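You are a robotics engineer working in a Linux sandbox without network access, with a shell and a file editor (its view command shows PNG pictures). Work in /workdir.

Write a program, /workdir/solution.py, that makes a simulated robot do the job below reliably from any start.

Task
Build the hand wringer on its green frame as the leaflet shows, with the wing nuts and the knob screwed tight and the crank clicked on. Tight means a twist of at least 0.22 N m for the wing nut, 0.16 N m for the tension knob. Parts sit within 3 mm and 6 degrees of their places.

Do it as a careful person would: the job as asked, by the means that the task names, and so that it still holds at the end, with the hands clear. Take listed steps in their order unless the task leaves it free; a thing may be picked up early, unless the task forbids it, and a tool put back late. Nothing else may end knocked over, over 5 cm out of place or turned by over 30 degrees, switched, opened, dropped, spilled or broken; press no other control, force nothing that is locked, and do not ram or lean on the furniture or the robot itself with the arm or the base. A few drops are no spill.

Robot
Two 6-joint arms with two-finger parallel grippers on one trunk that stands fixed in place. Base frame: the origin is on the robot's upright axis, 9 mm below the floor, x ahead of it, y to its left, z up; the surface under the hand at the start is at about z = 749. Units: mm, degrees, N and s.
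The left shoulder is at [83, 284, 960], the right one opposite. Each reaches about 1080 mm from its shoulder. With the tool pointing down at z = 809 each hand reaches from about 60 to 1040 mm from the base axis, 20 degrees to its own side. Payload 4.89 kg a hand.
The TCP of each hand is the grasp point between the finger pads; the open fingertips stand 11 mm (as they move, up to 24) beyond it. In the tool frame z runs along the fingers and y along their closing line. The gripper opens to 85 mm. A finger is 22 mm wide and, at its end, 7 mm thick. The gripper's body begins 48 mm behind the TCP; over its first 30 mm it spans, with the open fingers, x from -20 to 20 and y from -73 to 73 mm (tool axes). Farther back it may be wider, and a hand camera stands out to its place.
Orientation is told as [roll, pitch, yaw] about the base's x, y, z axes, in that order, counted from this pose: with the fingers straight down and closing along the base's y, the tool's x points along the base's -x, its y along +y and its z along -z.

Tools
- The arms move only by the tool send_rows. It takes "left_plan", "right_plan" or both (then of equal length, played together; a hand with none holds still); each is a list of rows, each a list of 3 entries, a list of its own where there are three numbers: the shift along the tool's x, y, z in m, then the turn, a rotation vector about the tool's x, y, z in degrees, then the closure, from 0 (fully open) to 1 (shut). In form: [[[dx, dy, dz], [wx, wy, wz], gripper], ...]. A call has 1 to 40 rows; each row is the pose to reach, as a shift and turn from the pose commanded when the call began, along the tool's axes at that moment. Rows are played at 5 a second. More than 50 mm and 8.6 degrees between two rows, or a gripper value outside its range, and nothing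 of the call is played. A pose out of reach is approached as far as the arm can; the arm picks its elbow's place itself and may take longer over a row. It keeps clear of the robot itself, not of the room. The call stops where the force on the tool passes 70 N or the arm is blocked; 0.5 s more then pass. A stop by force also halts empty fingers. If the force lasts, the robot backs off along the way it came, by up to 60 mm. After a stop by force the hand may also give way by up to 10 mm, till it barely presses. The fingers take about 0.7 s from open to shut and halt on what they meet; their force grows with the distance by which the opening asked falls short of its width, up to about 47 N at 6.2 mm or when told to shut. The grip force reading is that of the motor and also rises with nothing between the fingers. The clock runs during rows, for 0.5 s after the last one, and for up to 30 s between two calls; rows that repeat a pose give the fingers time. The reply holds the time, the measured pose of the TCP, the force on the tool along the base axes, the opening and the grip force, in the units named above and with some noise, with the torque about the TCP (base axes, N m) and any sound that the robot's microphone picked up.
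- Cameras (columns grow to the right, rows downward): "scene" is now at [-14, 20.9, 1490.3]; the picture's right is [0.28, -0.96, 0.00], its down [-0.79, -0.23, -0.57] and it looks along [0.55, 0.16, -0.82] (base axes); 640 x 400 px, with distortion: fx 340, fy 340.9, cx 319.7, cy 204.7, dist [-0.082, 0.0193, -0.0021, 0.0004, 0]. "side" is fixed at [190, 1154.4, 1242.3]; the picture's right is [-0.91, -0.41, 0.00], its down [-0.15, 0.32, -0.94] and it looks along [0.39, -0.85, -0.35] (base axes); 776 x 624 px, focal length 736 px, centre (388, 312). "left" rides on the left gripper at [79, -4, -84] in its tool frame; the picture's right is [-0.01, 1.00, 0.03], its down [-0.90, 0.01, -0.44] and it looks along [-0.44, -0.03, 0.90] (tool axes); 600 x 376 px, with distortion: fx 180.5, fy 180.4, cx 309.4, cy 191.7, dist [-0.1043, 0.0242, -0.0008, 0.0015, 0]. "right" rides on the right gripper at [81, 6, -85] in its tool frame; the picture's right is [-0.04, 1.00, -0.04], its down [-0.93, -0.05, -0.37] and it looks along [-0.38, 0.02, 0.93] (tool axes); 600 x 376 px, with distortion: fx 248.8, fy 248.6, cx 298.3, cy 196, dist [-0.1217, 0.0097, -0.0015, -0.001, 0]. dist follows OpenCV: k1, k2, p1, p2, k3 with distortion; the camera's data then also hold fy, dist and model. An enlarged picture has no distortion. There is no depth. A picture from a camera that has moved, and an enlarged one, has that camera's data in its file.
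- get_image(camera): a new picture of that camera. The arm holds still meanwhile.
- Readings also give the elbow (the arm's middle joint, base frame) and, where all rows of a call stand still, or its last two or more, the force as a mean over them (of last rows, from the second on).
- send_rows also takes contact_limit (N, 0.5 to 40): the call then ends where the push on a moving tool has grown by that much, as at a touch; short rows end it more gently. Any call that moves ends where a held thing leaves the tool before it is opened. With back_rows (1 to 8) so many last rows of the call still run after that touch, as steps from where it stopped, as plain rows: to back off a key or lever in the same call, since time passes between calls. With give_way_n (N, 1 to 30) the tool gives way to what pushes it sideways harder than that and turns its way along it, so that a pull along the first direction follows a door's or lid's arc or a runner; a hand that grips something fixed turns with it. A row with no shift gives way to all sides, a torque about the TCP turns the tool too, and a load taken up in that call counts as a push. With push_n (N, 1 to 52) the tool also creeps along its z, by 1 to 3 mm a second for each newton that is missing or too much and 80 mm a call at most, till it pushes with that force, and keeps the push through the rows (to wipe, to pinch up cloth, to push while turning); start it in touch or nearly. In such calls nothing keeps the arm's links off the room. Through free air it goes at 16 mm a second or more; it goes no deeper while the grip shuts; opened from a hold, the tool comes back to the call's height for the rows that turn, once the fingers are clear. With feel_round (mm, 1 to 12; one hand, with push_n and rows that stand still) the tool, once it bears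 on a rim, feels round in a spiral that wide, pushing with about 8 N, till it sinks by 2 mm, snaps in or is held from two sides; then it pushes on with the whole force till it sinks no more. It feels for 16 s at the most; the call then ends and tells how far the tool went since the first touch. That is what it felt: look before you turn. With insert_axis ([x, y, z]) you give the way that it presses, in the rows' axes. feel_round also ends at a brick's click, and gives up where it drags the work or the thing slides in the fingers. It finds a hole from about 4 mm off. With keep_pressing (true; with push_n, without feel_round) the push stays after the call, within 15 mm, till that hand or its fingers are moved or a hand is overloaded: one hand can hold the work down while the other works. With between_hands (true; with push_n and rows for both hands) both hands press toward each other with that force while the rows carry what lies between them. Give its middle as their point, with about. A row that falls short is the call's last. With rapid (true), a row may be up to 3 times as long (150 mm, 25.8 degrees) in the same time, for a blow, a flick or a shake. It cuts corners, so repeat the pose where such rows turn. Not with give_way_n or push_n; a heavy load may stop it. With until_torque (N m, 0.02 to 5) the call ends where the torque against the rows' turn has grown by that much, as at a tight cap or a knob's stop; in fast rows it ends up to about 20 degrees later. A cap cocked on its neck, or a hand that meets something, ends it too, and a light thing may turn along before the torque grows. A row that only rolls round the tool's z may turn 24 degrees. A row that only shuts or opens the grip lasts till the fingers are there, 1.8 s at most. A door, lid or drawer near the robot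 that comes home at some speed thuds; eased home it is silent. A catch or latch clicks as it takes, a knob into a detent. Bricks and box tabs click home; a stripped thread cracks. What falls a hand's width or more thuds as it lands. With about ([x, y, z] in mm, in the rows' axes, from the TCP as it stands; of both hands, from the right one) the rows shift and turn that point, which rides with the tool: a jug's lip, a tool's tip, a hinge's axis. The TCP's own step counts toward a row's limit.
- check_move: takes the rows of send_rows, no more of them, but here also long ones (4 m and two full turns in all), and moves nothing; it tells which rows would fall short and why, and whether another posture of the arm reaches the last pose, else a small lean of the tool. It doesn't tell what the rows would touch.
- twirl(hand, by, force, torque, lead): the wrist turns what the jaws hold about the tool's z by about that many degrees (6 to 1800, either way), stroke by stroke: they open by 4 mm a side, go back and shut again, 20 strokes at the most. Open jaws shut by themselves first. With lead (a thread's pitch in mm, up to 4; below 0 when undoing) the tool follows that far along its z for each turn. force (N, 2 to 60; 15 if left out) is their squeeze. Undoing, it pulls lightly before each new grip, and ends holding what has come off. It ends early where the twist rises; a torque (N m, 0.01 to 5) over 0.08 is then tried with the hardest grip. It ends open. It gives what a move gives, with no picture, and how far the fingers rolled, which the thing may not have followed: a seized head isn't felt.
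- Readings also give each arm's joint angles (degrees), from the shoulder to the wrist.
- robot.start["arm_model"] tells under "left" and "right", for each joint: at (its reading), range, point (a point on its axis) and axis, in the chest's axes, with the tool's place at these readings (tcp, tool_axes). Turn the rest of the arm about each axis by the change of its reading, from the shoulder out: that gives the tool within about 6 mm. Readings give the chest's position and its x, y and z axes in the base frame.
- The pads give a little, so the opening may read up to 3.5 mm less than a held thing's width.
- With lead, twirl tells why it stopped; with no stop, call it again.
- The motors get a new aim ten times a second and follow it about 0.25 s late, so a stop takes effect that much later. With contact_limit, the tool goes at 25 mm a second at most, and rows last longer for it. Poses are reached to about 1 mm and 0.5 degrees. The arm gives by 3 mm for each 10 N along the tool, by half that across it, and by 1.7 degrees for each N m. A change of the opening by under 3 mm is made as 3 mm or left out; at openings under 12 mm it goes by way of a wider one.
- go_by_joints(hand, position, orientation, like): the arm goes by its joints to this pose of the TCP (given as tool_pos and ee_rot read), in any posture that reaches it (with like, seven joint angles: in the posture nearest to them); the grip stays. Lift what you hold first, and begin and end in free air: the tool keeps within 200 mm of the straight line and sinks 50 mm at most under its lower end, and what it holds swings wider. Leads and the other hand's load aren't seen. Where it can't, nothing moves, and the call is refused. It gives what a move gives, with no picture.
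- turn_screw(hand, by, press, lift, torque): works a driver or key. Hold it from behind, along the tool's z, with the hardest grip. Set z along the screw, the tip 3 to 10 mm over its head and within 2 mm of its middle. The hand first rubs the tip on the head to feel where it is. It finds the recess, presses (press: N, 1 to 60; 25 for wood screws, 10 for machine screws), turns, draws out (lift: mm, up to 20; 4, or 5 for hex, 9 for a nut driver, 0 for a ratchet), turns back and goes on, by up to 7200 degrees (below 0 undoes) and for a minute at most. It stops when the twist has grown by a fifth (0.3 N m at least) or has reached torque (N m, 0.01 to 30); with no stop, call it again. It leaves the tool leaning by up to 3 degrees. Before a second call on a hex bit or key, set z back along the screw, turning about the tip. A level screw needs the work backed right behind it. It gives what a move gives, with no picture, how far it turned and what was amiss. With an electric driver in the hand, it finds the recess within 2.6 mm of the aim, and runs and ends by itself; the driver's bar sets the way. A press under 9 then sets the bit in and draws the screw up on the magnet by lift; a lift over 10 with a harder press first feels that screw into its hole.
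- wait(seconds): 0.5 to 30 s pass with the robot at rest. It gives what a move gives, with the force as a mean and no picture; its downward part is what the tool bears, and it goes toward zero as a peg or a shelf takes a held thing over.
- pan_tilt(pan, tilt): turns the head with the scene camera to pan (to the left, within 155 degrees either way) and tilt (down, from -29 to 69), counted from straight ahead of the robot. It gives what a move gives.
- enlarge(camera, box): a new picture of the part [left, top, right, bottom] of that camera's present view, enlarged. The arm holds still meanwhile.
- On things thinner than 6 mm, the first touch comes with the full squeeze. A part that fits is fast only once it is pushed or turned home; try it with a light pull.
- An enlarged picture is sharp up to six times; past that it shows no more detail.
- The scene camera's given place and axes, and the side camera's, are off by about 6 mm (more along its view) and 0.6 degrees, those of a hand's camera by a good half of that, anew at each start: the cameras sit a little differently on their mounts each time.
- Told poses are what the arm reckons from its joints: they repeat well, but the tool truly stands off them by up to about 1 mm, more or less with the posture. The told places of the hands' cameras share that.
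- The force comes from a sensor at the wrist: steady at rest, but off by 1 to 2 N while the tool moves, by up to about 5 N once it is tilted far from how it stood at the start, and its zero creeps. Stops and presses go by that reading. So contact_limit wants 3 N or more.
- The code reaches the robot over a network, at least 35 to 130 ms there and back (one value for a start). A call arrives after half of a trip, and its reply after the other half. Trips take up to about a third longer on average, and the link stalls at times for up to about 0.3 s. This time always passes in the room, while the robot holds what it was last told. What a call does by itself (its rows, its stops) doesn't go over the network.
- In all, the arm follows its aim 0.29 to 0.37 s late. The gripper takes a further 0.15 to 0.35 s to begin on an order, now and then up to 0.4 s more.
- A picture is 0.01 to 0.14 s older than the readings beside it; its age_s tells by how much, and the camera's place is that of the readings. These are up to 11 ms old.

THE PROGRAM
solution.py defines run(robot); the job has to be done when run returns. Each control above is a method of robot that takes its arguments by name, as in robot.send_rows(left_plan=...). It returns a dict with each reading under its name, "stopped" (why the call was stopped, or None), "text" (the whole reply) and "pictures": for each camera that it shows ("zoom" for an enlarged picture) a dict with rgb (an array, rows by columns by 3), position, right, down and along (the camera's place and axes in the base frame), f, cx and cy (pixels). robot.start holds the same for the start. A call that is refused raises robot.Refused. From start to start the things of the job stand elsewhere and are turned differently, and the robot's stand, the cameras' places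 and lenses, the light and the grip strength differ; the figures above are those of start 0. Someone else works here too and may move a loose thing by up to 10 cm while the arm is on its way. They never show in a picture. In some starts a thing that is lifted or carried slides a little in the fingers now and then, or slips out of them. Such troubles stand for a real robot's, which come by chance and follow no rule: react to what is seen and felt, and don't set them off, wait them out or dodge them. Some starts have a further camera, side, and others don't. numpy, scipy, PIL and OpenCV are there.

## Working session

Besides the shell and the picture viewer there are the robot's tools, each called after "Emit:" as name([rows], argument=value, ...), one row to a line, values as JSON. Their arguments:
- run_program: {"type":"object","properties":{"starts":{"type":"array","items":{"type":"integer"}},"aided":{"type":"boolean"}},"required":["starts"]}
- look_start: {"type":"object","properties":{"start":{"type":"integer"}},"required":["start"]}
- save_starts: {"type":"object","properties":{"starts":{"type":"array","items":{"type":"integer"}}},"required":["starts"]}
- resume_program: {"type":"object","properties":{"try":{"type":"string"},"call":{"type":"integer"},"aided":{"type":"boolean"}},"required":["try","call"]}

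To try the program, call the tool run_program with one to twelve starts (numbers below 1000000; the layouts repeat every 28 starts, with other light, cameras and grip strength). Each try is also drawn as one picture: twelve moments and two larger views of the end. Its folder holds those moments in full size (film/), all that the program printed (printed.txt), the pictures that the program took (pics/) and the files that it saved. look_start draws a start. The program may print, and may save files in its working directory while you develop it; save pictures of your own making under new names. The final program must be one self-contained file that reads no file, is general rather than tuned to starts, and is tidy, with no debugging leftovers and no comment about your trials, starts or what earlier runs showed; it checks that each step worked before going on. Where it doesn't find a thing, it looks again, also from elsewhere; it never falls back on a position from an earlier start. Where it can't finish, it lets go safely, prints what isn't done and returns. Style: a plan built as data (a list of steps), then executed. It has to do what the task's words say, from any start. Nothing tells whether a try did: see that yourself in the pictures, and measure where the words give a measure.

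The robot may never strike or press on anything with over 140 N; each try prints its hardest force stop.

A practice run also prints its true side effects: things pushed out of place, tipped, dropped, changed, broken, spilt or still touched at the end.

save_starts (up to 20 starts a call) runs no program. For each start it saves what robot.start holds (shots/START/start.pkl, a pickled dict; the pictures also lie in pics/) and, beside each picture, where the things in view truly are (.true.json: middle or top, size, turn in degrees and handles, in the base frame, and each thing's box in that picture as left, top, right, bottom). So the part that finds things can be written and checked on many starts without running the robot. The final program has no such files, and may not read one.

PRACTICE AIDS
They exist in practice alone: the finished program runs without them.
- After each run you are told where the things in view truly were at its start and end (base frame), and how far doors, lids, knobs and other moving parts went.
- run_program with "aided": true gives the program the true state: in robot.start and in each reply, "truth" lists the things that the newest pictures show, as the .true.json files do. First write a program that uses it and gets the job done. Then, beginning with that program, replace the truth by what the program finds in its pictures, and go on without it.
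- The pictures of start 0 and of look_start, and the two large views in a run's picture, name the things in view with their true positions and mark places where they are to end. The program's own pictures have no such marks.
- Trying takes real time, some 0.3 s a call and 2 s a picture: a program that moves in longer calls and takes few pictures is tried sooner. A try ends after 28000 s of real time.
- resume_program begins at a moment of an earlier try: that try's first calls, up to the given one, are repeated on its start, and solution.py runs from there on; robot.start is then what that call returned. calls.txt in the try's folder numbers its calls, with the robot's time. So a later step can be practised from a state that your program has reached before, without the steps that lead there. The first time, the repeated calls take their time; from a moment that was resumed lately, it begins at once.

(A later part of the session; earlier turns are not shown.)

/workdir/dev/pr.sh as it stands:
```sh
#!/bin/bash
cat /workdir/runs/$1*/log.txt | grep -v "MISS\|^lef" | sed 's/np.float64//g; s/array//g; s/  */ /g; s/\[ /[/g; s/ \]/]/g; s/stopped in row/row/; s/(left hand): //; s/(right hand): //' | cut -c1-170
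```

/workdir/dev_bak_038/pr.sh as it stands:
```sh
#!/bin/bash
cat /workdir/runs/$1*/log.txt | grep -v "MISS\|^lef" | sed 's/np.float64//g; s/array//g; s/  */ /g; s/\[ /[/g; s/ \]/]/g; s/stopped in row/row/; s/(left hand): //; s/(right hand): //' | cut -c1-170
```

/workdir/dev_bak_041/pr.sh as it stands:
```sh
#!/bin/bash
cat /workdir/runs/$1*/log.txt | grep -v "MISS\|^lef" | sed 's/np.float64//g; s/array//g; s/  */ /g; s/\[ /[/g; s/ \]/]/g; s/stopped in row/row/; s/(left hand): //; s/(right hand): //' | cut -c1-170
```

```bash
cd /workdir/dev && cat p5b_survey.py
```

```text
# ---------------------------------------------------------------- looking round

MOUNT_SPREAD = (3, 3, 5, 0.35, 0.35, 0.35)
PATCHES = ((-160, -400), (90, -380), (-190, -20), (170, 0), (110, 400), (-160, 380))      # of the table, round the frame


def variety(tools):
    """How much the orientations of these poses differ, about all axes."""
    turns = np.array([tool[:3, :3] for tool in tools])
    turns -= turns.mean(0)
    return round(np.linalg.det(np.einsum("kij,kil->jl", turns, turns) + 0.01 * np.eye(3)), 9)


class Surveyor(World):
    def viewpoints(self, arm, target, length, leans=(0, 18, 36), margin=25):
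        """The tool's poses from which its camera, at that length, has the target well clear of the fingers."""
        aim = arm.mount[:3, 3] + length * np.array([-0.26, 0, 0.966])
        for yaw, lean in itertools.product(sorted(range(-150, 181, 30), key=abs), leans):
            tool = shift(*target) @ turn(z=yaw) @ turn(y=-lean) @ DOWN @ shift(*-aim)
            if self.is_clear(arm, [tool], FULL_GAP, margin) and abs(arm.posture(tool)[1]) < 160:
                yield tool

    def overhead(self, picture, space, arm=None, but=None):
        return Overhead(picture, space, self.screens(picture, arm, but))

    def find_frame(self):
        """Finds the frame and the leaflet roughly, with the head's camera."""
        for arm in self.arms:
            self.go(arm, None, FULL_GAP)
        space = box((350, 1150), (-400, 600), (self.table, self.table + 260))
        for pan, tilt in ((12, 50), (-5, 42), (25, 56)):
            self.robot.pan_tilt(pan=pan, tilt=tilt)
            view = self.overhead(Picture(self.robot.get_image(camera="scene")["pictures"]["scene"]), space)
            keep("scene", view.source)
            for kind, least in ((FRAME, 0.4), (LEAFLET, 0.28)):
                if not self.of(kind):
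                    self.things += [Thing(kind, pose, "fixed") for _, pose in search([view], [kind], [], (least,))]
            if len(self.things) == 2:
                break
        if not self.of(FRAME):
            raise Trouble("the frame is not in sight")
        self.frame = self.of(FRAME)[0]

    def mount_by_pads(self, arm):
        """How the hand's camera sits, going by where it shows the open pads; and that fit's merit."""
        picture = Picture(self.robot.get_image(camera=arm.name)["pictures"][arm.name])

        def place(x, _):
            return inv(arm.told_mount @ motion(x))
        fit = max((fit_edges([picture], PADS, place, MOUNT_SPREAD, (3, 2, 1.2, 0.8), start=np.r_[start, 0, 0, 0])
                   for start in box((-6, -2, 2, 6), (-6, -2, 2, 6), (-8, 0, 8))), key=lambda fit: fit.merit)
        say("pads", arm.name, fit.merit, fit.x)
        return arm.told_mount @ motion(fit.x), fit.merit

    def view_frame(self, arm):
        """Pictures of the frame from all round, each with its arm and with the frame's pose in the camera's axes."""
        choice, tools, views, merit = list(self.viewpoints(arm, self.frame.centre, 390, margin=40)), [], [], 0
        while choice and len(tools) < 4:
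            tools.append(choice.pop(int(np.argmax([variety(tools + [tool]) for tool in choice]))))
        for tool in sorted(tools, key=lambda T: arm.side * arm.posture(T)[1]):
            try:
                self.go(arm, tool, FULL_GAP)
            except Trouble:
                continue
            if merit < 0.92:
                arm.mount, merit = max((arm.mount, merit), self.mount_by_pads(arm), key=lambda fit: fit[1])
            picture = arm.look(self.frame.corners, 25)
            view = self.overhead(picture, self.around(self.frame.centre, 220, STUD_TOP), arm, self.frame)
            pose, ray = view.match(FRAME, [self.frame.pose], 55)[0][1], unit(self.frame.centre - picture.pose[:3, 3])
            for depth in (0, -10, 10, -20, 20):
                fit, support = refine([picture], FRAME.shape, shift(*ray * depth) @ pose, (8, 8, 8, 0.5, 0.5, 2),
                                      (8, 6, 4, 3, 2, 1.5, 1, 0.7), [arm.screen(picture)])
                if support > 0.62:
                    self.frame.pose = upright(fit)
                    views.append((picture, arm, inv(picture.pose) @ fit))
                    break
            say("frame view", arm.name, support, depth, six_of(fit))
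        if len(views) < 2:
            raise Trouble("the frame does not show well enough")
        return views

    def calibrate(self, views):
        """Finds the frame exactly, and how each hand's camera truly sits."""
        spread, middle = np.array((8, 8, 8, 2) + 2 * MOUNT_SPREAD), shift(*FRAME.shape.centre)

        def unpack(x):
            return (self.frame.pose @ motion(np.r_[x[:3], 0, 0, x[3]]),
                    {arm: arm.told_mount @ motion(six) for arm, six in zip(self.arms, x[4:].reshape(2, 6))})

        def misfit(x):
            frame, mounts = unpack(x)
            return np.concatenate(
                [x / spread] + [six_of(mounts[arm] @ inv(arm.mount)) / np.repeat((0.15, 0.5), 3) for arm in self.arms]
                + [six_of(inv(frame @ middle) @ picture.tool @ mounts[arm] @ fit @ middle) / np.repeat((0.4, 0.15), 3)
                   for picture, arm, fit in views])
        fit = least_squares(misfit, np.zeros(len(spread)), loss="soft_l1", x_scale=spread)      # dev
        say("calibrated", fit.x[4:], np.abs(fit.fun).max(), six_of(self.frame.pose))
        self.frame.pose, mounts = unpack(least_squares(misfit, np.zeros(len(spread)), loss="soft_l1", x_scale=spread).x)
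        for picture, arm, _ in views:
            arm.mount = mounts[arm]
            picture.pose = picture.tool @ arm.mount
            keep("cal", picture)

    def around(self, point, reach, height=110):
        return box(pm(reach), pm(reach), (0, height)) + [point[0], point[1], self.table]

    def look_down(self, spot, length, half, turned=0):
        """A picture of the table round the spot from above, with the arm that took it, if a hand gets there."""
        target = np.r_[spot[:2], self.table]
        for arm in sorted(self.arms, key=lambda arm: np.linalg.norm(arm.shoulder - target)):
            tools = list(itertools.islice(self.viewpoints(arm, target, length, (-10, 8, 25), 30), 4 * turned + 1))
            if tools and not (arm.load or arm.dazzled) and self.way_to(arm, tools[-1]):
                self.go(arm, tools[-1], FULL_GAP)
                patch = shift(*target) @ turn(z=heading(tools[-1][:3, 0]))
                picture = arm.look(apply(patch, box(pm(0.6 * half), pm(half), (0,))), 0)
                keep("sweep", picture)
                return [(picture, arm)]
        return []

    def missing(self):
        return [kind for kind in LOOSE for _ in range(kind.count - len(self.of(kind)))]

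    def add_found(self, views, wanted, leasts):
        self.things += [Thing(kind, pose) for kind, pose in search(views, wanted, self.screens(None), leasts)]

    def take_stock(self, shots):
        """Finds whatever is not yet known in the pictures, the large things first."""
        space = box((-370, 340), (-660, 620), (0, 110)) + self.frame.pose[:3, 3]
        views = [self.overhead(picture, space, arm) for picture, arm in shots]
        self.add_found(views, [kind for kind in self.missing() if kind.shape.radius > 35], (0.6, 0.47))
        rollers = self.of(GREY, "loose") + self.of(WHITE, "loose")
        if len(rollers) == 2 and not self.of(CRADLE):
            x, y, _ = (rollers[0].pose + rollers[1].pose)[:3, 3] / 2
            self.things.append(Thing(CRADLE, shift(x, y, self.table) @ turn(z=heading(rollers[0].pose[:3, 0])), "fixed"))
            for view in views:
                view.cover(CRADLE.shape, self.things[-1].pose)
        self.add_found(views, self.missing(), (0.5, 0.42))

    def place_leaflet(self, shots):
        for leaflet in self.of(LEAFLET):
            space = self.around(leaflet.centre, 260, 200)
            views = [self.overhead(picture, space, arm, leaflet) for picture, arm in shots]
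            for view in views:
                view.maps["print"] //= 10
            pivot, standing = shift(*leaflet.centre), lifted(leaflet.pose, self.table - leaflet.pose[2, 3])
            poses = [pivot @ turn(z=yaw) @ inv(pivot) @ standing for yaw in range(-10, 11, 2)]
            starts = sorted((max(view.match(LEAFLET, poses, 45), key=lambda m: m[0]) for view in views), key=lambda m: -m[0])
            fits = []
            for start in [shift(dx) @ pose for _, pose, _ in starts[:3] for dx in (0, 12)] + poses[::2]:
                fits.append(refine([view.source for view in views], LEAFLET.shape, start, (15, 15, 0.3, 0.05, 0.05, 8),
                                   (18, 12, 8, 5, 3, 2), [(FRAME.shape, self.frame.pose)]))
                if fits[-1][1] > 0.62:
                    break
            say("leaflet", [(round(f[1], 2), six_of(f[0])[[0, 1, 5]]) for f in fits])
            leaflet.pose = max(fits, key=lambda fit: fit[1])[0]

    def scan_table(self, turned=0):
        spots = self.frame.pose[:2, 3] + PATCHES
        return [shot for spot in spots for shot in self.look_down(spot, 470 - 70 * turned, 320, turned)]

    def scan_from_head(self):
        """Enlarged pictures of the table from the head's camera, whose place is corrected by how it shows the frame."""
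        for arm in self.arms:
            self.go(arm, None)
        view = Picture(self.robot.get_image(camera="scene")["pictures"]["scene"])
        parts = [self.frame.corners] + [self.around(spot, 170, 30) for spot in self.frame.pose[:2, 3] + PATCHES]
        pictures = [Picture(enlarged(self.robot, "scene", view, part, 10)) for part in parts]
        overhead = self.overhead(pictures[0], self.around(self.frame.centre, 220, STUD_TOP), but=self.frame)
        seen, _ = refine(pictures[:1], FRAME.shape, overhead.match(FRAME, [self.frame.pose], 55)[0][1],
                         (8, 8, 8, 0.5, 0.5, 1), (8, 6, 4, 3, 2, 1.5, 1))
        for picture in pictures:
            picture.pose = self.frame.pose @ inv(seen) @ picture.pose
            keep("head", picture)
        say("head", _, six_of(inv(self.frame.pose) @ seen))
        return [(picture, None) for picture in pictures[1:]]

    def survey(self):
        self.find_frame()
        views = [view for arm in self.arms for view in self.view_frame(arm)]
        self.calibrate(views)
        shots = [(picture, arm) for picture, arm, _ in views if not arm.dazzled] + self.scan_table()
        if any(arm.dazzled for arm in self.arms):
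            shots += self.scan_from_head()
        self.place_leaflet(shots)
        self.take_stock(shots)
        if self.missing():
            self.take_stock(self.scan_table(1))
        if self.missing():
            self.take_stock(self.scan_from_head())
        self.area = np.vstack([thing.corners[:, :2] for thing in self.things if thing.kind is not LEAFLET])
        say("survey", [k.name for k in self.missing()])

    def share_shown(self, eye, thing, but):
        """How much of the thing is not hidden from the eye by the others."""
        points = apply(thing.pose, thing.kind.shape.skin[::len(thing.kind.shape.skin) // 60 + 1])
        shown = np.ones(len(points), bool)
        for shape, pose in self.screens(None, but=but):
            shown &= ~shape.hides(apply(inv(pose), eye), apply(inv(pose), points))
        return shown.mean()

    def round_trip(self, thing, count, but):
        """Takes a hand to so many places round the thing from which it shows well, and yields the arm at each."""
        choices, rays, last = [], [], None
        for arm, length in itertools.product(self.arms, thing.kind.shape.radius + np.array((190, 280, 380))):
            for tool in self.viewpoints(arm, thing.centre, length, (-10, 10, 30), 15) if not arm.load else ():
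                eye = apply(tool, arm.mount[:3, 3])
                shown = self.share_shown(eye, thing, but) - length / 600 - arm.dazzled
                choices.append((shown, unit(eye - thing.centre), arm, tool))
        while choices and len(rays) < count:
            worth = [shown + 0.15 * (arm is last) + 0.8 * min([np.linalg.norm(ray - other) for other in rays] or [ray[2]])
                     for shown, ray, arm, _ in choices]
            _, ray, arm, tool = choices.pop(int(np.argmax(worth)))
            if self.way_to(arm, tool):
                self.go(arm, tool, FULL_GAP)
                rays.append(ray)
                last = arm
                yield arm

    def inspect(self, thing):
        """Looks at a thing from several sides to tell how it lies; returns how surely (above 0) it is what it seemed."""
        space = self.around(thing.centre, thing.kind.shape.radius + 30, max(40, np.ptp(thing.corners[:, 2])))
        views = []
        for arm in self.round_trip(thing, 3, thing):
            picture = arm.look(space, 0)
            views.append(Overhead(picture, space, [(UPPER_FRAME, self.frame.pose), arm.screen(picture)]))
        if not views:
            return 0
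        guess = thing.pose      # dev
        thing.pose, support = best_pose(views, thing.kind, thing.pose, self.backdrop(thing))
        score = rate(views, thing.kind, thing.pose)
        say(" inspect", thing.kind.name, support, score, thing.centre, thing.pose[2, :3], truth(self, thing, thing.pose))
        inspected(self, views, thing, guess)      # dev
        clashes = any(overlap(thing.kind.shape, thing.pose, *other) for other in self.backdrop(thing))
        return (score + thing.kind.ragged > 0.45) * (support + 2 * score + thing.kind.ragged - (1.9 if clashes else 1.5))

    def backdrop(self, but=None, paint=""):
        """The shapes among which a thing that has fallen is looked for; with a paint, only the frame, the leaflet
        and those of that paint."""
        return [(UPPER_FRAME if t is self.frame else t.kind.shape, t.pose) for t in self.things
                if t is not but and t.state not in ("held", "lost") and (paint in t.kind.paints or t.kind in FACING)]

    def candidates(self, kind, spot):
        """Yields what may be a thing of this kind: round the spot first, then all over the table."""
        half, places = kind.shape.radius + 120, []
        space = box((-420, 380), (-700, 680), (0, 110)) + self.frame.pose[:3, 3]
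        for look in (lambda: self.look_down(spot, 2 * half + 30, 1.6 * half) + self.look_down(spot, 440, 400, 1),
                     self.scan_table, lambda: self.scan_table(1), self.scan_from_head):
            shots = look()
            for known in (self.backdrop(), self.backdrop(paint=kind.paints.split()[0])):
                views = [Overhead(picture, space, known + [arm.screen(picture)]) for picture, arm in shots]
                seen = sorted(sightings(views, kind, kind.faces + kind.tumbled, known, 3), key=lambda s: -s[0])
                say(" sightings", kind.name, [(round(s, 2), apply(T, kind.shape.centre)[:2].round().tolist()) for s, T in seen[:5]])
                for score, pose in seen:
                    thing = Thing(kind, pose)
                    if score > 0.38 and all(np.linalg.norm(thing.centre - other) > 25 for other in places):
                        places.append(thing.centre)
                        yield thing

    def find_again(self, kind, spot):
        """Looks for a thing that is not where it was, till it is sure or has looked everywhere. Returns whether it is found."""
        found, best = [], 0
        for thing in self.candidates(kind, spot):
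            self.things.append(thing)
            try:
                sureness = self.inspect(thing)
            finally:
                self.things.remove(thing)
            if sureness > best:
                found, best = [thing], sureness
            if best > 0.3:
                break
        self.things += found
        return bool(found)
```

```bash
cd /workdir/dev && cat p6_hand.py | head -420
```

```text
# ---------------------------------------------------------------- taking, turning over and setting down

MOST_LEAN = 56.0


@dataclass
class Way:
    """A way to hold a part, and where it is then brought."""
    cost: float
    arm: Arm
    grasp: Grasp
    goal: np.ndarray = None      # the pose to which the part is first carried
    seat: np.ndarray = None      # in the frame's axes
    release: float = 0.0         # how far above the seat the hand must let go


def strain(arm, tool):
    """How awkward the pose is for the arm."""
    posture = -tool[2, 2] > math.cos(math.radians(MOST_LEAN)) and arm.posture(tool)
    if not posture or abs(posture[1]) > 168:
        return math.inf
    return max(0, -arm.side * posture[0] - 20) / 30 + abs(posture[1]) / 90 + 3 * (1 + tool[2, 2]) + 4 * arm.dazzled


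def lowest(tool, gap):
    return apply(tool, gripper(round(gap)).corners)[:, 2].min()


def tool_for(kind, pose, grasp):
    """The tool's pose for a grasp of a lying thing. However a round thing has rolled, the fingers close as nearly
    level as it allows, and go no deeper than level ones."""
    if not kind.round or abs(pose[2, 2]) > 0.5:
        return pose @ grasp.pose
    roll = wrap(heading(pose[2]) + 90 - heading(grasp.pose[:3, 1]), 180)
    level, tool = (pose @ turn(z=angle) @ grasp.pose for angle in (roll, np.clip(roll, -kind.play, kind.play)))
    return lifted(tool, lowest(level, grasp.width) - lowest(tool, grasp.width))


def is_rolled(kind, pose):
    """Whether it is a wing nut that has rolled onto the tip of one wing."""
    return kind is NUT and abs(pose[2, 0]) > 0.2 and abs(pose[2, 2]) < 0.5


@functools.lru_cache(None)
def fits_round(kind, grasp):
    """Whether the open hand goes round the part without touching it."""
    return all(distance(gripper(round(grasp.opening)), backed(grasp.pose, k), kind.shape, UPRIGHT, 2) > 1.5 for k in (0, 15, 30))


def serves(kind, face, grasp):
    """Whether a part on this face, on a bare table, can be taken or set down with this grasp."""
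    tool = tool_for(kind, face, grasp)
    return (-tool[2, 2] > math.cos(math.radians(MOST_LEAN)) and lowest(tool, grasp.width) > 1.25
            and lowest(tool, grasp.opening) > 1.25 and fits_round(kind, grasp))


@functools.lru_cache(None)
def turnings(kind):
    """The faces by way of which a part can be turned upright, the nearest to upright first. Each comes with the
    grasps that set it down on that face, and with those that take it on from there."""
    grasps = (*kind.holds, *kind.others)
    found = [(face, [g for g in grasps if serves(kind, face, g)], ()) for face in kind.faces[:1] + kind.toppling]
    left = kind.faces[1:2] + kind.tumbled
    for _ in range(3):
        useful = set(kind.holds).union(*(setting for _, setting, _ in found))
        onward = [[g for g in grasps if g in useful and any(serves(kind, face @ twin, g) for twin in kind.twins)]
                  for face in left]
        found += [(face, [g for g in grasps if serves(kind, face, g)], taking) for face, taking in zip(left, onward) if taking]
        left = [face for face, taking in zip(left, onward) if not taking]
    return found


def breadths(thing):
    """How broad the lying thing is, degree by degree round it."""
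    return np.ptp([thing.corners @ turn(z=yaw)[:3, 0] for yaw in range(180)], axis=1)


def rough_grasps(thing):
    """Grasps that close on a thing any way round, just above where it lies; on a long one also toward its ends."""
    radius = thing.kind.shape.radius
    for yaw in np.argmin(breadths(thing)) + np.arange(0, 180, 15):
        closing, lengthwise = turn(z=yaw)[:3, :2].T
        reach = (thing.corners - thing.centre) @ closing
        middle, width = thing.centre + closing * (reach.min() + reach.max()) / 2, np.ptp(reach)
        points = [middle] + [middle + lengthwise * way for way in pm(radius - 55) if radius > 80]
        for grasp in pinches(points, closing, width, (9,), SLIGHT + HALFWAY) if width < FULL_GAP - 10 else ():
            rise = thing.corners[:, 2].min() + 1 - lowest(grasp.pose, width / 2)
            yield Grasp(inv(thing.pose) @ lifted(grasp.pose, rise), width, grasp.cost + width / 10, 9)


class Handler(Surveyor):
    def hover(self, arm, thing, tool, gap, margin):
        """The pose behind this one from which the hand looks at the thing and comes at it; None if there is no room."""
        lengths = (0, 15, 30, 45, 60, 75, 90) + (125, 160) * bool(thing.kind.shape.radius > 70)
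        free = list(itertools.takewhile(lambda T: self.is_clear(arm, [T], gap, margin, skip=[thing], floor=False),
                                        (backed(tool, length) for length in lengths)))
        return free[-1] if len(free) > 4 else None

    def outward(self, pose):
        """The direction that leads from this pose away from the frame's side."""
        across = self.frame.pose[:3, 0]
        return across * np.sign(across @ (pose - self.frame.pose)[:3, 3])

    def lift_off(self, arm, thing, tool, grasp, margin=1.0):
        """The way by which the thing is lifted: straight up, out of its guides or out from under the frame; or None."""
        if thing.caught:
            way = between(tool, lifted(tool, thing.caught), 15)
            return way if self.is_clear(arm, way, grasp.width, margin, skip=[thing]) else None
        load = Load(thing, grasp, inv(grasp.pose))
        touching = [other for other in self.things if other is not self.frame and other is not thing
                    and distance(thing.kind.shape, tool @ load.pose, other.kind.shape, other.pose, 3) < 3]
        for steps in (((0, 15), (0, 30), (0, 45)), ((0, 8), (15, 12), (30, 15), (45, 15), (60, 20), (75, 30))):
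            way = [shift(*self.outward(tool) * out + Z * up) @ tool for out, up in steps]
            if self.is_clear(arm, way, grasp.width, margin, load=load, skip=touching) \
                    and (not touching or self.is_clear(arm, way, grasp.width, margin, skip=[thing])):
                return way
        return None

    def can_take(self, arm, thing, pose, grasp, margin=2.5):
        """If the hand has room to take the thing at this pose with this grasp, the way by which it lifts it."""
        tool = tool_for(thing.kind, pose, grasp)
        misses = sum(np.less(apart(tool @ spin, other), (20, 7.5)).all() for other in self.misses for spin in spins(180))
        if misses > 1 or (is_rolled(thing.kind, pose) and grasp.pose[2, 2] > 0.2):
            return None
        return (lowest(tool, grasp.width) > self.table + margin - 1.25
                and fits_round(thing.kind, grasp) and self.hover(arm, thing, tool, grasp.opening, margin) is not None
                and self.lift_off(arm, thing, tool, grasp, margin - 1.5))

    def takes(self, thing, pose, ways):
        """Those ways in which the thing can be taken, the best first, each with the twin pose that it applies to."""
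        rated = [(way.cost + strain(way.arm, tool_for(thing.kind, pose @ twin, way.grasp)), way, pose @ twin)
                 for way, twin in itertools.product(ways, thing.kind.twins)]
        rated = [(cost + more, way, twin, grasp) for cost, way, twin in rated
                 for more, grasp in ((0, way.grasp), (4, way.grasp.narrow))]
        for cost, way, twin, grasp in sorted(rated, key=lambda r: r[0]):
            lift = cost + way.cost < math.inf and self.can_take(way.arm, thing, twin, grasp)
            if lift:
                if way.goal is None or self.can_carry(way.arm, thing, way.goal, grasp, lift[-1]):
                    yield replace(way, grasp=grasp), twin, cost
                else:
                    way.cost = math.inf

    def free_spots(self, thing):
        """Bare places on the table for setting the thing down, the roomy and near ones first."""
        low, high = self.area.min(0), self.area.max(0)
        spots = np.array([(x, y) for x in np.arange(low[0], high[0], 20) for y in np.arange(low[1], high[1], 20)])
        sides = ConvexHull(self.area).equations
        radius = thing.kind.shape.radius
        inside = -(spots @ sides[:, :2].T + sides[:, 2]).max(1)
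        others = np.vstack([apply(t.pose, t.kind.shape.skin[::2])[:, :2] for t in self.things if t is not thing])
        room = KDTree(others).query(spots)[0]
        detour = np.linalg.norm(spots - thing.centre[:2], axis=1) + np.linalg.norm(spots - self.frame.centre[:2], axis=1)
        worth = np.minimum(room, 110) + 0.4 * np.minimum(inside, 130) - 0.08 * detour
        found = []
        for spacing, most in ((55, 6), (130, 18), (55, 28)):
            for k in np.argsort(-worth):
                if inside[k] > 0.6 * radius and room[k] > min(radius + 10, 50) and len(found) < most \
                        and all(np.linalg.norm(spots[k] - spot) > spacing for spot in found):
                    found.append(spots[k])
        return found

    def rests(self, thing, face):
        """Poses on this face in which the thing has room on the table."""
        for spot, yaw in itertools.product(self.free_spots(thing), range(0, 360, 30)):
            rest = shift(*spot, self.table) @ turn(z=yaw) @ face
            if all(distance(thing.kind.shape, lifted(rest, height), t.kind.shape, t.pose, 10) >= 10
                   for height in (0, 65) for t in self.things if t is not thing):
                yield rest

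    def can_carry(self, arm, thing, goal, grasp, tool):
        """Whether the thing, held with this grasp, can be carried to the goal from this pose of the tool."""
        return self.route(arm, tool, goal @ grasp.pose, grasp.width, Load(thing, grasp, inv(grasp.pose))) is not None

    def can_put(self, arm, thing, rest, grasp, tool):
        return (strain(arm, rest @ grasp.pose) < math.inf and self.can_take(arm, thing, rest, grasp)
                and self.is_clear(arm, [lifted(rest, up) @ grasp.pose for up in (12, 25, 40)], grasp.width, 4, skip=[thing])
                and self.can_carry(arm, thing, lifted(rest, 25), grasp, tool))

    def relay(self, thing, suits, faces):
        """How to set the thing down elsewhere, upright in a pose that suits, or else on another of these faces, nearer to
        upright: a way to take it now, the twin pose that this applies to and the new pose. None if there is no way."""
        def ways(grasps):
            return [Way(grasp.cost * 0.3, arm, grasp) for arm in self.arms for grasp in grasps]
        for face, setting, taking in faces:
            firsts = list(itertools.islice(self.takes(thing, thing.pose, ways(setting)), 40))
            for rest in self.rests(thing, face) if firsts else ():
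                if (suits(rest) if face is thing.kind.faces[0]
                        else not taking or next(self.takes(thing, rest, ways(taking)), None)):
                    for way, twin, _ in firsts:
                        if self.can_put(way.arm, thing, rest, way.grasp, lifted(tool_for(thing.kind, twin, way.grasp), 45)):
                            return way, twin, rest
        return None

    def locate(self, arm, thing, reaches=(10, 7, 4, 3, 2, 1, 0.6)):
        """Measures a lying thing anew from where the hand is; returns whether it is there."""
        kind, picture = thing.kind, arm.look(thing.corners)
        screens = self.screens(picture, arm, thing)
        alike_from_behind = kind in (GUARD, *ROLLERS) and thing.pose[2, 2] > 0.99
        flips = spins(180) if alike_from_behind else [UPRIGHT]
        pose, support = max((refine_lying([picture], kind, thing.pose @ flip, reaches, screens, True) for flip in flips),
                            key=lambda fit: evidence(picture, kind.shape, fit[0], screens) - apart(fit[0], thing.pose)[1] / 4)
        say(" locate", thing.kind.name, arm.name, support, six_of(inv(thing.pose) @ pose))
        case("locate", self, arm, picture, thing, thing.pose, pose)
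        if support < 0.5 - kind.ragged:
            return False
        thing.pose = pose
        return True

    def pick(self, arm, thing, grasp):
        name = thing.kind.name
        self.go(arm, self.hover(arm, thing, tool_for(thing.kind, thing.pose, grasp), grasp.opening, 2.5), grasp.opening)
        if not self.locate(arm, thing):
            thing.state = "lost"
            raise Trouble("the %s is not where it was" % name)
        lift, tool = self.can_take(arm, thing, thing.pose, grasp, 0.5), tool_for(thing.kind, thing.pose, grasp)
        if not lift or apart(tool, arm.pose)[1] > 40:
            raise Trouble("the %s has to be taken in another way" % name)
        self.misses.append(tool)
        arm.move(backed(tool, 42))
        touched = arm.feel_to(tool, 7, 5)
        if not touched and thing.kind is NUT and abs(thing.pose[2, 2]) < 0.3:      # a wing's tip may lie on the table
            arm.feel_to(lifted(tool, -7), 4, 1)
            arm.move(lifted(arm.aim, -4 * abs(tool[2, 1])))
            arm.set_gap(grasp.width - 5)
        if not touched and arm.gap > grasp.width - 4:
            arm.set_gap(0)
        say(" grip", touched, arm.gap, grasp.width, six_of(inv(tool) @ arm.pose), arm.force)
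        if touched or abs(arm.gap - grasp.width) > 4 or not self.locate(arm, thing, (3, 2, 1, 0.6)):
            thing.state = "lost"
            arm.set_gap(max(grasp.opening, arm.gap + 5))
            arm.retreat(70)
            raise Trouble("the fingers did not close on the " + name)
        self.misses.pop()
        arm.load, thing.state = Load(thing, grasp, inv(arm.pose) @ thing.pose, arm.gap), "held"
        thing.caught = 0.0
        if arm.follow(lift, contact_limit=25):
            self.let_go(arm, "lost")
            raise Trouble("the %s does not come free" % name)

    def measure_load(self, arm, also=()):
        """Measures how the load lies in the fingers, where it may have sunk and swung; returns the picture,
        which also holds the other points."""
        load = arm.load
        shape = load.thing.kind.shape
        picture = arm.look(np.vstack([apply(arm.pose @ load.pose, shape.corners), *also]), 15)
        screens = self.screens(picture, arm)
        pads = shift(z=fingertip(arm.gap) - 6)
        ray, down = unit(pads[:3, 3] - arm.mount[:3, 3]), -arm.pose[2, :3]
        if load.thing.kind is SPRING:      # its coils show neither a slight tilt nor its distance well
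            spread, tilts = (0.3, 0.3, 3, 0.05, 0.05, 0.05, 6), (0,)
        else:
            roll = 10 if load.thing.kind is CRANK else 0.5      # about its round handle
            spread, tilts = (1 + 2 * abs(down[0]), 0.5, 4, roll, 20, 0.7, 1), np.arange(-45, 46, min(5, 170 / shape.radius))

        def held(x):
            return pads @ motion(x[:6]) @ inv(pads) @ load.pose

        def place(x, _):
            return inv(arm.mount) @ shift(*ray * x[6]) @ held(x)
        guesses = sorted((np.r_[down * sunk, 0, tilt, 0, 0] for sunk in (0, 3, 6, 9) for tilt in tilts),
                         key=lambda x: promise(picture, shape, place(x, picture), screens[-1:]))[-4:]
        fits = [fit_edges([picture], shape, place, spread, (3, 2, 1, 0.6), screens, x) for x in [0] + guesses]
        fit = max(fits, key=lambda fit: fit.merit + 0.03 * (fit is fits[0]))
        fit = shaken(fit, [picture], shape, place, spread, screens)
        say(" in hand", [round(float(f.merit), 2) for f in fits + [fit]], fit.support, fit.x, truth(self, load.thing, arm.pose @ held(fit.x)))
        case("held", self, arm, picture, load.thing, picture.tool @ load.pose, picture.tool @ held(fit.x))
        shown, whole = (len(shown_edges(picture, shape, inv(arm.mount) @ load.pose, some)[0]) for some in (screens, screens[-1:]))
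        if shown <= 0.6 * whole: say("  hidden", shown, whole)      # dev
        if fit.support > 0.45 and shown > 0.6 * whole:
            load.pose = held(fit.x)
        return picture

    def bring(self, arm, pose):
        """Carries the load to this pose; a long one is first checked well above it, as its ends may have swung."""
        load = arm.load
        radius = load.thing.kind.shape.radius
        above = load.tool_at(lifted(pose, 0.6 * radius))
        if radius > 45 and self.is_clear(arm, [above], arm.gap, 2, load=load) and self.way_to(arm, above):
            self.go(arm, above)
            self.measure_load(arm)
        if not self.is_clear(arm, [load.tool_at(pose)], arm.gap, 0.5):
            raise Trouble("the %s has slid too far in the fingers" % load.thing.kind.name)
        self.go(arm, load.tool_at(pose))

    def let_go(self, arm, state, back=50, ease=None):
        load, arm.load = arm.load, None
        load.thing.pose, load.thing.state = arm.pose @ load.pose, state
        arm.set_gap(load.gap + (ease or load.grasp.slack))
        say(" let go", arm.gap, arm.force, arm.reply.get("heard"))
        arm.retreat(back)

    def set_down(self, arm, rest):
        load = arm.load
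        self.bring(arm, lifted(rest, 25))
        self.measure_load(arm)
        arm.feel_to(load.tool_at(lifted(rest, 25)), 10, 5)
        if not arm.feel_to(load.tool_at(lifted(rest, 5)), 5, 5):
            arm.feel_to(load.tool_at(lifted(rest, -1.5)), 4, 1.5)
        say(" set down", six_of(inv(rest) @ arm.pose @ load.pose), arm.force)
        self.let_go(arm, "loose")
        load.thing.pose = rest

    def is_open(self, spot, thing):
        """Whether a hand has room to lean every way over this spot of the table."""
        tools = [shift(*spot, self.table + 30) @ turn(*lean) @ DOWN for lean in 25 * np.array([X, -X, Y, -Y])]
        return any(self.is_clear(arm, tools, FULL_GAP, 3, skip=[thing], floor=False) for arm in self.arms)

    def way_out(self, arm, load, goals):
        """The shifts by which the hand draws a thing, just above the table, as near as it gets to one of the goals;
        and how far from that it ends."""
        tool, ways, front, seen = load.thing.pose @ load.grasp.pose, [(math.inf, [])], [(0, (0, 0), [])], {(0, 0)}
        while front and len(seen) < 450 and ways[-1][0] > 20:
            far, cell, way = heapq.heappop(front)
            ways += [(far, way)] * (math.hypot(*cell) > 70)
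            for x, y in set(itertools.product(*((v - 20, v, v + 20) for v in cell))) - seen:
                seen.add((x, y))
                steps = [shift((x + cell[0]) / 2, (y + cell[1]) / 2, 4), shift(x, y, 4)]
                margin = min(math.hypot(x, y) / 20, 6)
                if self.is_clear(arm, [step @ tool for step in steps], load.grasp.opening, margin, load=load, floor=False):
                    left = np.linalg.norm(goals - load.thing.centre[:2] - (x, y), axis=1).min()
                    heapq.heappush(front, (left, (x, y), way + steps))
        return min(ways, key=lambda way: way[0])[::-1]

    def draw_out(self, thing):
        """Pinches a cramped thing any way round and draws it to an open spot; returns whether there was a way."""
        spots = [spot for spot in self.free_spots(thing) if np.linalg.norm(spot - thing.centre[:2]) > 80]
        goals, plans = np.array([spot for spot in spots if self.is_open(spot, thing)] or spots), []
        ways = [(grasp.cost + strain(arm, thing.pose @ grasp.pose), arm, grasp)
                for grasp in rough_grasps(thing) for arm in self.arms]
        for cost, arm, grasp in sorted(ways, key=lambda way: way[0]):
            hover = self.hover(arm, thing, thing.pose @ grasp.pose, grasp.opening, 1.5) if cost < math.inf else None
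            if hover is not None:
                steps, far = self.way_out(arm, Load(thing, grasp, inv(grasp.pose)), goals)
                plans += [(far, arm, grasp, hover, steps)] * bool(steps)
                if far <= 20 or len(plans) > 9:
                    break
        if not plans:
            return False
        far, arm, grasp, hover, steps = min(plans, key=lambda plan: plan[0])
        say("draw out", thing.kind.name, arm.name, grasp.width, grasp.cost, len(steps), far, steps[-1][:2, 3])
        tool = thing.pose @ grasp.pose
        self.go(arm, hover, grasp.opening)
        if self.locate(arm, thing):
            tool = shift(*(thing.pose @ grasp.pose - tool)[:2, 3]) @ tool
            thing.state = "lost"
            arm.move(backed(tool, 42))
            arm.feel_to(tool, 6, 5)
            arm.set_gap(breadths(thing).min() - 2.5 if thing.kind in (PALE, DARK) else 0)      # a finger can wedge between horns
            if arm.gap > 1.5:
                arm.follow([step @ arm.aim for step in steps], contact_limit=12)
            thing.pose = arm.pose @ inv(grasp.pose)
            arm.set_gap(max(grasp.opening, arm.gap + 8))
            arm.retreat(70)
        self.things.remove(thing)
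        self.find_again(thing.kind, thing.centre)
        return True

    def in_the_way(self, thing):
        """The fewest of the loose parts round the thing without which a hand would have room to take it."""
        grasps = {grasp for _, setting, _ in turnings(thing.kind) for grasp in setting}
        ways = [Way(0, arm, grasp) for arm in self.arms for grasp in grasps]
        near = sorted((other for other in self.things if other.state == "loose" and other is not thing and other.kind.others),
                      key=lambda other: distance(other.kind.shape, other.pose, thing.kind.shape, thing.pose, 300))[:4]
        cleared = copy.copy(self)
        for group in (group for size in range(4) for group in itertools.combinations(near, size)):
            cleared.things = [other for other in self.things if other not in group]
            if next(cleared.takes(thing, thing.pose, ways), None):
                return group
        return ()

    def rearrange(self, things, ways):
        """Moves one of the things so that it can be taken in one of the ways, or else moves a part out of its way."""
        def aims():
            for thing in things:
                yield thing, lambda rest: next(self.takes(thing, rest, ways), None), turnings(thing.kind)
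            for thing in things:
                for other in self.in_the_way(thing):
                    yield other, lambda rest: apart(rest, thing.pose)[0] > 200 + other.kind.shape.radius, turnings(other.kind)[:1]
        for thing, suits, faces in aims():
            move = self.relay(thing, suits, faces)
            if move:
                way, thing.pose, rest = move
                say("relay", thing.kind.name, way.arm.name, way.grasp.width, way.grasp.slack, way.grasp.cost, rest[:3, 3], rest[2, :3])
                self.pick(way.arm, thing, way.grasp)
                self.set_down(way.arm, rest)
                if not self.locate(way.arm, thing):
                    self.things.remove(thing)
                    self.find_again(thing.kind, thing.centre)
                return
        if not any(self.draw_out(thing) for thing in things):
            for thing, other in itertools.product(things, self.things):      # they or their neighbours may lie otherwise
                if other.state == "loose" and distance(thing.kind.shape, thing.pose, other.kind.shape, other.pose, 5) < 5:
                    other.state = "lost"
            raise Trouble("there is no room to take the " + things[0].kind.name)

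    def fetch(self, kind, ways):
        """Gets a part of this kind into a hand in one of the ways, and returns that way."""
        if not ways:
            raise Trouble("no hand gets to the place of the " + kind.name)
        for _ in range(5):
            if not self.of(kind, "loose") and not self.find_again(kind, self.frame.centre):
                raise Missing("no %s is in sight" % kind.name)
            things = [thing for thing in self.of(kind, "loose") if thing.caught] or self.of(kind, "loose")
            steady = [thing for thing in things if not is_rolled(kind, thing.pose)]
            direct = [(thing, *take) for thing in steady for take in itertools.islice(self.takes(thing, thing.pose, ways), 1)]
            if direct:
                thing, way, thing.pose, _ = min(direct, key=lambda d: d[3])
                self.pick(way.arm, thing, way.grasp)
                return way
            self.rearrange(things, ways)
        raise Trouble("the %s does not come to lie as it should" % kind.name)

    def free_hand(self, arm):
        """After some trouble: sets down what the hand still holds, and gets it clear of everything."""
        load, arm.load = arm.load, None
        arm.follow([arm.aim], 0 if load else None, settle=3)
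        if load and arm.gap > 1.5:
            arm.load, load.gap, load.grasp, thing = load, arm.gap, Grasp(inv(load.pose), arm.gap), load.thing
```

```bash
cd /workdir/dev && sed -n 420,440p p6_hand.py; ./pr.sh 047_start273 | awk '/^DONE/{buf=""} {buf=buf"\n"$0} END{print buf}' | grep -v "best pose\|sightings" | head -40; sed -n 370,410p ../runs/047_start273/calls.txt | cut -c1-220
```

```text
            arm.load, load.gap, load.grasp, thing = load, arm.gap, Grasp(inv(load.pose), arm.gap), load.thing
            lay_well = thing.kind is not NUT and thing.corners[:, 2].min() < self.table + 7
            rests = itertools.chain([thing.pose] * bool(lay_well), self.rests(thing, thing.kind.faces[0]))
            self.set_down(arm, next((rest for rest in rests if self.can_put(arm, thing, rest, load.grasp, arm.aim)), thing.pose))
            if self.inspect(thing) <= 0:
                thing.state = "lost"
            return
        if load:
            load.thing.pose, load.thing.state = arm.pose @ load.pose, "lost"
        elif arm.closure == 1 and arm.gap > 1.5:
            arm.set_gap(arm.gap + 12)
        if not self.is_clear(arm, [arm.aim], FULL_GAP, 8):
            arm.feel_to(backed(arm.aim, 50), 15, 5)

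    def leave_load(self, arm):
        """Lowers what the hand still holds till something bears it, and lets go."""
        if arm.load:
            arm.feel_to(lifted(arm.aim, self.table - arm.aim[2, 3]), 5, 5)
            self.let_go(arm, "lost")

DONE wing nut 379 817.1 867 73
draw out wing nut left 32.97 5.3 40 17.95 [-160. 260.]
 locate wing nut left 0.97 [0.93 0.75 0.5 -0.03 0.99 4.79]
 inspect wing nut 0.94 0.52 [751.76 194.48 761.84] [0.22 0.54 0.81] TRUE[1.4 1. 0.1]
Fitting the wing nut: there is no room to take the wing nut.
 inspect wing nut 0.91 0.51 [751.91 194.42 761.5] [0.22 0.54 0.81] TRUE[1.3 1. 0.5]
Fitting the wing nut: there is no room to take the wing nut.
 inspect wing nut 0.91 0.51 [751.85 194.25 761.78] [0.22 0.54 0.81] TRUE[1.3 1.2 0.2]
Fitting the wing nut: there is no room to take the wing nut.
 inspect wing nut 0.75 0.51 [751.95 194.77 761.57] [0.23 0.53 0.81] TRUE[1.3 0.8 0.3]
head 0.66 [-1.98 -3.76 -1.35 0.34 -0.24 0.17]
Fitting the wing nut: 'NoneType' object has no attribute 'screen'.
BUG Traceback (most recent call last):
 File "solution.py", line 2382, in perform
 self.account_for(thing, step)
 ~~~~~~~~~~~~~~~~^^^^^^^^^^^^^
 File "solution.py", line 2361, in account_for
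 or (not self.find_again(kind, thing.centre) and support > 0.55 - kind.ragged)
 ~~~~~~~~~~~~~~~^^^^^^^^^^^^^^^^^^^^
 File "solution.py", line 1567, in find_again
 for thing in self.candidates(kind, spot):
 ~~~~~~~~~~~~~~~^^^^^^^^^^^^
 File "solution.py", line 1555, in candidates
 views = [Overhead(picture, space, known + [arm.screen(picture)]) for picture, arm in shots]
 ^^^^^^^^^^
AttributeError: 'NoneType' object has no attribute 'screen'

 inspect wing nut 0.84 0.51 [751.88 194.42 761.66] [0.23 0.54 0.81] TRUE[1.3 1.1 0.2]
Fitting the wing nut: there is no room to take the wing nut.
 inspect wing nut 0.87 0.52 [751.91 194.46 761.44] [0.22 0.54 0.81] TRUE[1.2 1. 0.5]
Fitting the wing nut: there is no room to take the wing nut.
 inspect wing nut 0.9 0.52 [752.1 194.45 762.11] [0.23 0.54 0.81] TRUE[1.1 1.1 -0.2]
Fitting the wing nut: there is no room to take the wing nut.
 inspect wing nut 0.91 0.51 [751.93 194.39 761.77] [0.22 0.54 0.81] TRUE[1.2 1.1 0.2]
Fitting the wing nut: there is no room to take the wing nut.
 inspect wing nut 0.91 0.51 [751.9 194.46 761.41] [0.22 0.54 0.81] TRUE[1.2 1. 0.5]
Fitting the wing nut: there is no room to take the wing nut.
 inspect wing nut 0.91 0.5 [751.84 194.38 761.67] [0.22 0.54 0.81] TRUE[1.3 1.1 0.2]
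Fitting the wing nut: there is no room to take the wing nut.
370 807.8 s send_rows
371 809.4 s send_rows
372 810.3 s send_rows
373 811.2 s send_rows
374 812.2 s send_rows
375 813.1 s send_rows
376 814.0 s send_rows
377 815.4 s send_rows
378 817.1 s send_rows
379 817.1 s enlarge
380 826.9 s send_rows
381 827.0 s enlarge
382 828.1 s send_rows
383 830.6 s send_rows
384 832.1 s send_rows
385 833.7 s send_rows
386 835.4 s send_rows
387 837.8 s send_rows
388 837.9 s enlarge
389 840.8 s send_rows
390 840.9 s get_image
391 849.5 s send_rows
392 854.1 s send_rows
393 854.2 s enlarge
394 856.3 s send_rows
395 856.4 s enlarge
396 861.4 s send_rows
397 865.5 s send_rows
398 865.6 s enlarge
399 868.4 s send_rows
400 868.5 s enlarge
401 871.9 s send_rows
402 871.9 s enlarge
403 874.1 s send_rows
404 874.2 s enlarge
405 881.4 s send_rows
406 881.4 s enlarge
407 887.7 s send_rows
408 887.8 s enlarge
409 894.5 s send_rows
410 898.6 s send_rows
```

```bash
cd /workdir/dev && cat p5_world.py && cat t_after.py
```

```text
# ---------------------------------------------------------------- what stands where, and the ways between

@dataclass(eq=False)
class Thing:
    kind: Kind
    pose: np.ndarray
    state: str = "loose"      # or "held", "lost", "fitted", "fixed"
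    caught: float = 0.0       # how far it has to be lifted to come out of its guides

    @property
    def corners(self):
        return apply(self.pose, self.kind.shape.corners)

    @property
    def centre(self):
        return apply(self.pose, self.kind.shape.centre)


@dataclass
class Load:
    thing: Thing
    grasp: Grasp
    pose: np.ndarray          # of the thing, in the tool's axes
    gap: float = 0.0

    def tool_at(self, pose):
        """The tool's pose that brings the thing to this pose."""
        spin = heading((self.grasp.pose @ self.pose)[:3, 0]) if self.thing.kind.round else 0
        return pose @ turn(z=spin) @ inv(self.pose)


def lifted(pose, height):
    return shift(z=height) @ pose


def backed(tool, length):
    return tool @ shift(z=-length)


def lean_and_yaw(tool):
    """The tool's orientation as a lean from straight down, after a turn about the upright."""
    axis = np.cross(-Z, tool[:3, 2])
    lean = unit(axis) * math.degrees(math.atan2(np.linalg.norm(axis), -tool[2, 2]))
    return lean, heading(-(turn(*-lean) @ tool)[:3, 0])


def eased(arm, tool, most):
    """The tool's pose, leaned about its fingertips by as little as brings it within reach."""
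    tips, axis = shift(*apply(tool, 15 * Z)), unit(np.cross(tool[:3, 3] - arm.shoulder, Z))
    leaned = (tips @ turn(*axis * angle) @ inv(tips) @ tool for angle in np.arange(0, most, 0.5))
    return next((pose for pose in leaned if arm.posture(pose)), tool)


BENCH_HEIGHT = 745.0      # a first guess, till the frame is found
MOST_LEEWAY = 70


class World:
    LINK_RADIUS = 62.0

    def __init__(self, robot):
        self.robot = robot
        self.arms = [Arm(robot, "left"), Arm(robot, "right")]
        self.things = []
        self.frame = None
        self.area = None          # points that span the part of the table which is in use
        self.misses = []          # the tools' poses at which the fingers got no hold

    @property
    def table(self):
        return self.frame.pose[2, 3] if self.frame else BENCH_HEIGHT

    def of(self, kind, state=None):
        return [thing for thing in self.things if thing.kind is kind and state in (None, thing.state)]

    def screens(self, picture, arm=None, but=None):
        """What may hide a thing in this picture."""
        near = [(t.kind.shape, t.pose) for t in self.things if t is not but and t.state != "held"]
        return near + ([arm.screen(picture)] if arm else [])

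    def clearance(self, arm, tool, gap, load=None, skip=(), limit=25.0, floor=True):
        """How far the hand, its arm and its load keep from everything, up to the limit; None if out of reach."""
        posture = arm.posture(tool)
        if posture is None:
            return None
        links = posture[2]
        bodies = [(gripper(round(gap)), tool)] + ([(load.thing.kind.shape, tool @ load.pose)] if load else [])
        if floor:
            limit = min(limit, min(apply(T, s.corners)[:, 2].min() for s, T in bodies) - self.table + 1)
        limit = min(limit, links[:, 2].min() - self.LINK_RADIUS - self.table)
        for thing in self.things:
            if thing.state != "held" and thing not in skip and not (load and thing is load.thing):
                for shape, pose in bodies:
                    limit = distance(shape, pose, thing.kind.shape, thing.pose, limit)
                near = links[np.linalg.norm(links - thing.centre, axis=1) < thing.kind.shape.radius + 80]
                if len(near):
                    skin = apply(thing.pose, thing.kind.shape.skin[::3])
                    limit = min(limit, np.linalg.norm(near[:, None] - skin, axis=2).min() - self.LINK_RADIUS,
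                                -thing.kind.shape.depth(apply(inv(thing.pose), near)).max() + 25)
        return limit

    def is_clear(self, arm, tools, gap, margin, **more):
        for tool in tools:
            room = self.clearance(arm, tool, gap, limit=margin, **more)
            if room is None or room < margin:
                return False
        return True

    def sweep(self, arm, A, B, height):
        """Up from A to the height, across to over B and down; the wrist keeps away from its stop."""
        (lean_a, yaw_a), (lean_b, yaw_b) = lean_and_yaw(A), lean_and_yaw(B)
        ends = [arm.posture(T) for T in (A, B)]
        yaw_a, yaw_b = (yaw if end is None else end[0] + end[1] + wrap(yaw - end[0] - end[1])
                        for yaw, end in zip((yaw_a, yaw_b), ends))
        a, b = np.r_[A[:2, 3], max(height, A[2, 3]), lean_a, yaw_a], np.r_[B[:2, 3], max(height, B[2, 3]), lean_b, yaw_b]
        n = max(1, math.ceil(np.linalg.norm((b - a)[:3]) / 40),
                math.ceil((np.linalg.norm(lean_b - lean_a) + abs(yaw_b - yaw_a)) / 8))
        across = [shift(*v[:3]) @ turn(*v[3:6]) @ turn(z=v[6]) @ DOWN for v in np.linspace(a, b, n + 1)]
        rise = between(A, across[0]) if height > A[2, 3] + 0.5 else []
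        sink = between(across[-1], B) if height > B[2, 3] + 0.5 else []
        return rise, across, sink

    def straight_route(self, arm, A, B, gap, load):
        """A low, clear way for the tool up from A, straight across and down to B, or None."""
        room = [self.clearance(arm, T, gap, load) for T in (A, B)]
        if room[1] is None or (room[0] is None and arm.leeway < MOST_LEEWAY):
            return None
        room = [-99 if r is None else min(r - 1.5, 12) for r in room]
        margin = max(room) if np.linalg.norm((A - B)[:2, 3]) > 80 else min(room)
        low, high = sorted((A[2, 3], B[2, 3]))

        @functools.lru_cache(None)
        def free_above(end, height):
            return room[end] == -99 or self.is_clear(arm, [lifted((A, B)[end], height)], gap, min(room[end], 2.5), load=load)
        for height in np.r_[np.arange(high, max(high + 1, self.table + 480), 30), np.arange(high - 50, low - 50, -50)]:
            rise, across, sink = self.sweep(arm, A, B, height)
            postures = [arm.posture(T) for T in across[1:]]
            spun = [posture[1] for posture in postures if posture]
            halves = [T for a, b in zip(across[:-1], across[1:]) for T in between(a, b, 21, 4.2)]
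            if all(postures) and np.abs(spun).max() < 174 and (np.abs(np.diff(spun)) < 60).all() \
                    and all(free_above(end, h) for end in (0, 1) for h in range(15, int(height - (A, B)[end][2, 3]) + 1, 15)) \
                    and self.is_clear(arm, halves[:-1], gap, margin, load=load):
                return rise + across[1:] + sink
        return None

    def route(self, arm, A, B, gap, load=None):
        """A clear way from A to B, if need be with a step away from the frame or round by the robot's side; or None."""
        way, outward = self.straight_route(arm, A, B, gap, load), self.frame.pose[:3, 0] if self.frame else X
        if way or arm.posture(B) is None:
            return way
        asides = [shift(*outward * length) @ T for length in (-35, 35, -70, 70) for T in (A, B)]
        rounds = [upright_tool(x, arm.side * y, self.table + 350) for x, y in ((470, 250), (400, 60), (560, 480))]
        overs = [eased(arm, upright_tool(*T[:2, 3], self.table + height, lean_and_yaw(T)[1]), 40)
                 for height in (310, 370) for T in (A, B)]
        for via in [backed(A, 60), backed(B, 60)] + overs + asides[:4] + rounds + asides[4:]:
            first = self.is_clear(arm, [via], gap, 4, load=load) and self.straight_route(arm, A, via, gap, load)
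            second = first and self.straight_route(arm, via, B, gap, load)
            if second:
                return first + second
        return None

    def way_to(self, arm, goal, gap=None):
        """A clear way from where the hand is, if need be one that is less easy for the arm; or None."""
        way = None
        for leeway in (0, 15, 35, MOST_LEEWAY):
            arm.leeway = leeway
            way = way or self.route(arm, arm.aim, goal, max(arm.gap, gap or 0, 0), arm.load)
        arm.leeway = 0
        return way

    def park_pose(self, arm):
        return upright_tool(330, arm.side * 740, self.table + 380, arm.side * 45)

    def go(self, arm, goal, gap=None):
        """Takes the tool to the goal, with the other arm out of the way."""
        other = self.arms[1 - self.arms.index(arm)]
        if goal is not None and apart(other.pose, self.park_pose(other))[0] > 20:
            self.go(other, None)
        goal = self.park_pose(arm) if goal is None else goal
        roomy = self.way_to(arm, goal, gap)
        way = roomy or self.way_to(arm, goal)
        if way is None:
            raise Trouble("no clear way for the %s arm" % arm.name)
        arm.follow(way, gap if roomy else None, settle=2)
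        if not roomy:
            arm.set_gap(gap)
        if 3 < apart(arm.pose, goal)[0] < 60:
            arm.settle_at(goal)
        if apart(arm.pose, goal)[0] > 8:
            arm.barred.append(backed(goal, arm.hand)[:3, 3])
            raise Trouble("the %s arm fell short" % arm.name)
# plan offline from the last saved inspection of a run: python3 t_after.py RUN KIND [n]
import sys; ARG=sys.argv[1:]; sys.argv=['x']
exec(open('/workdir/dev/t_plan.py').read().replace("__name__=='__main__'","False"))
def after(run,kind,n=None):
    f=open(run+'/inspect.pkl','rb'); C=[]
    while True:
        try: C.append(pickle.load(f))
        except EOFError: break
    c=[c for c in C if kind in c['kind'] and n in(None,c['n'])][-1]
    w=world(run+'/state_cal.pkl'); w.things=[Thing(KA[a],T,s) for a,T,s in c['things']]; w.frame=w.of(FRAME)[0]
    t=Thing(KA[c['kind']],c['after']); w.things.append(t)
    st=[s for s in PLAN if s.kind is t.kind and not any(w.is_at(x,s) for x in w.of(t.kind,'fitted'))][0]
    return w,t,st
if __name__=='__main__' and ARG:
    w,t,st=after(ARG[0],ARG[1],int(ARG[2]) if ARG[2:] else None); t0=time.process_time()
    try: getattr(w,st.put)(st)
    except Trouble as e: LOG.append('FAIL %s'%e)
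    _say(' '.join(LOG),round(time.process_time()-t0))
```

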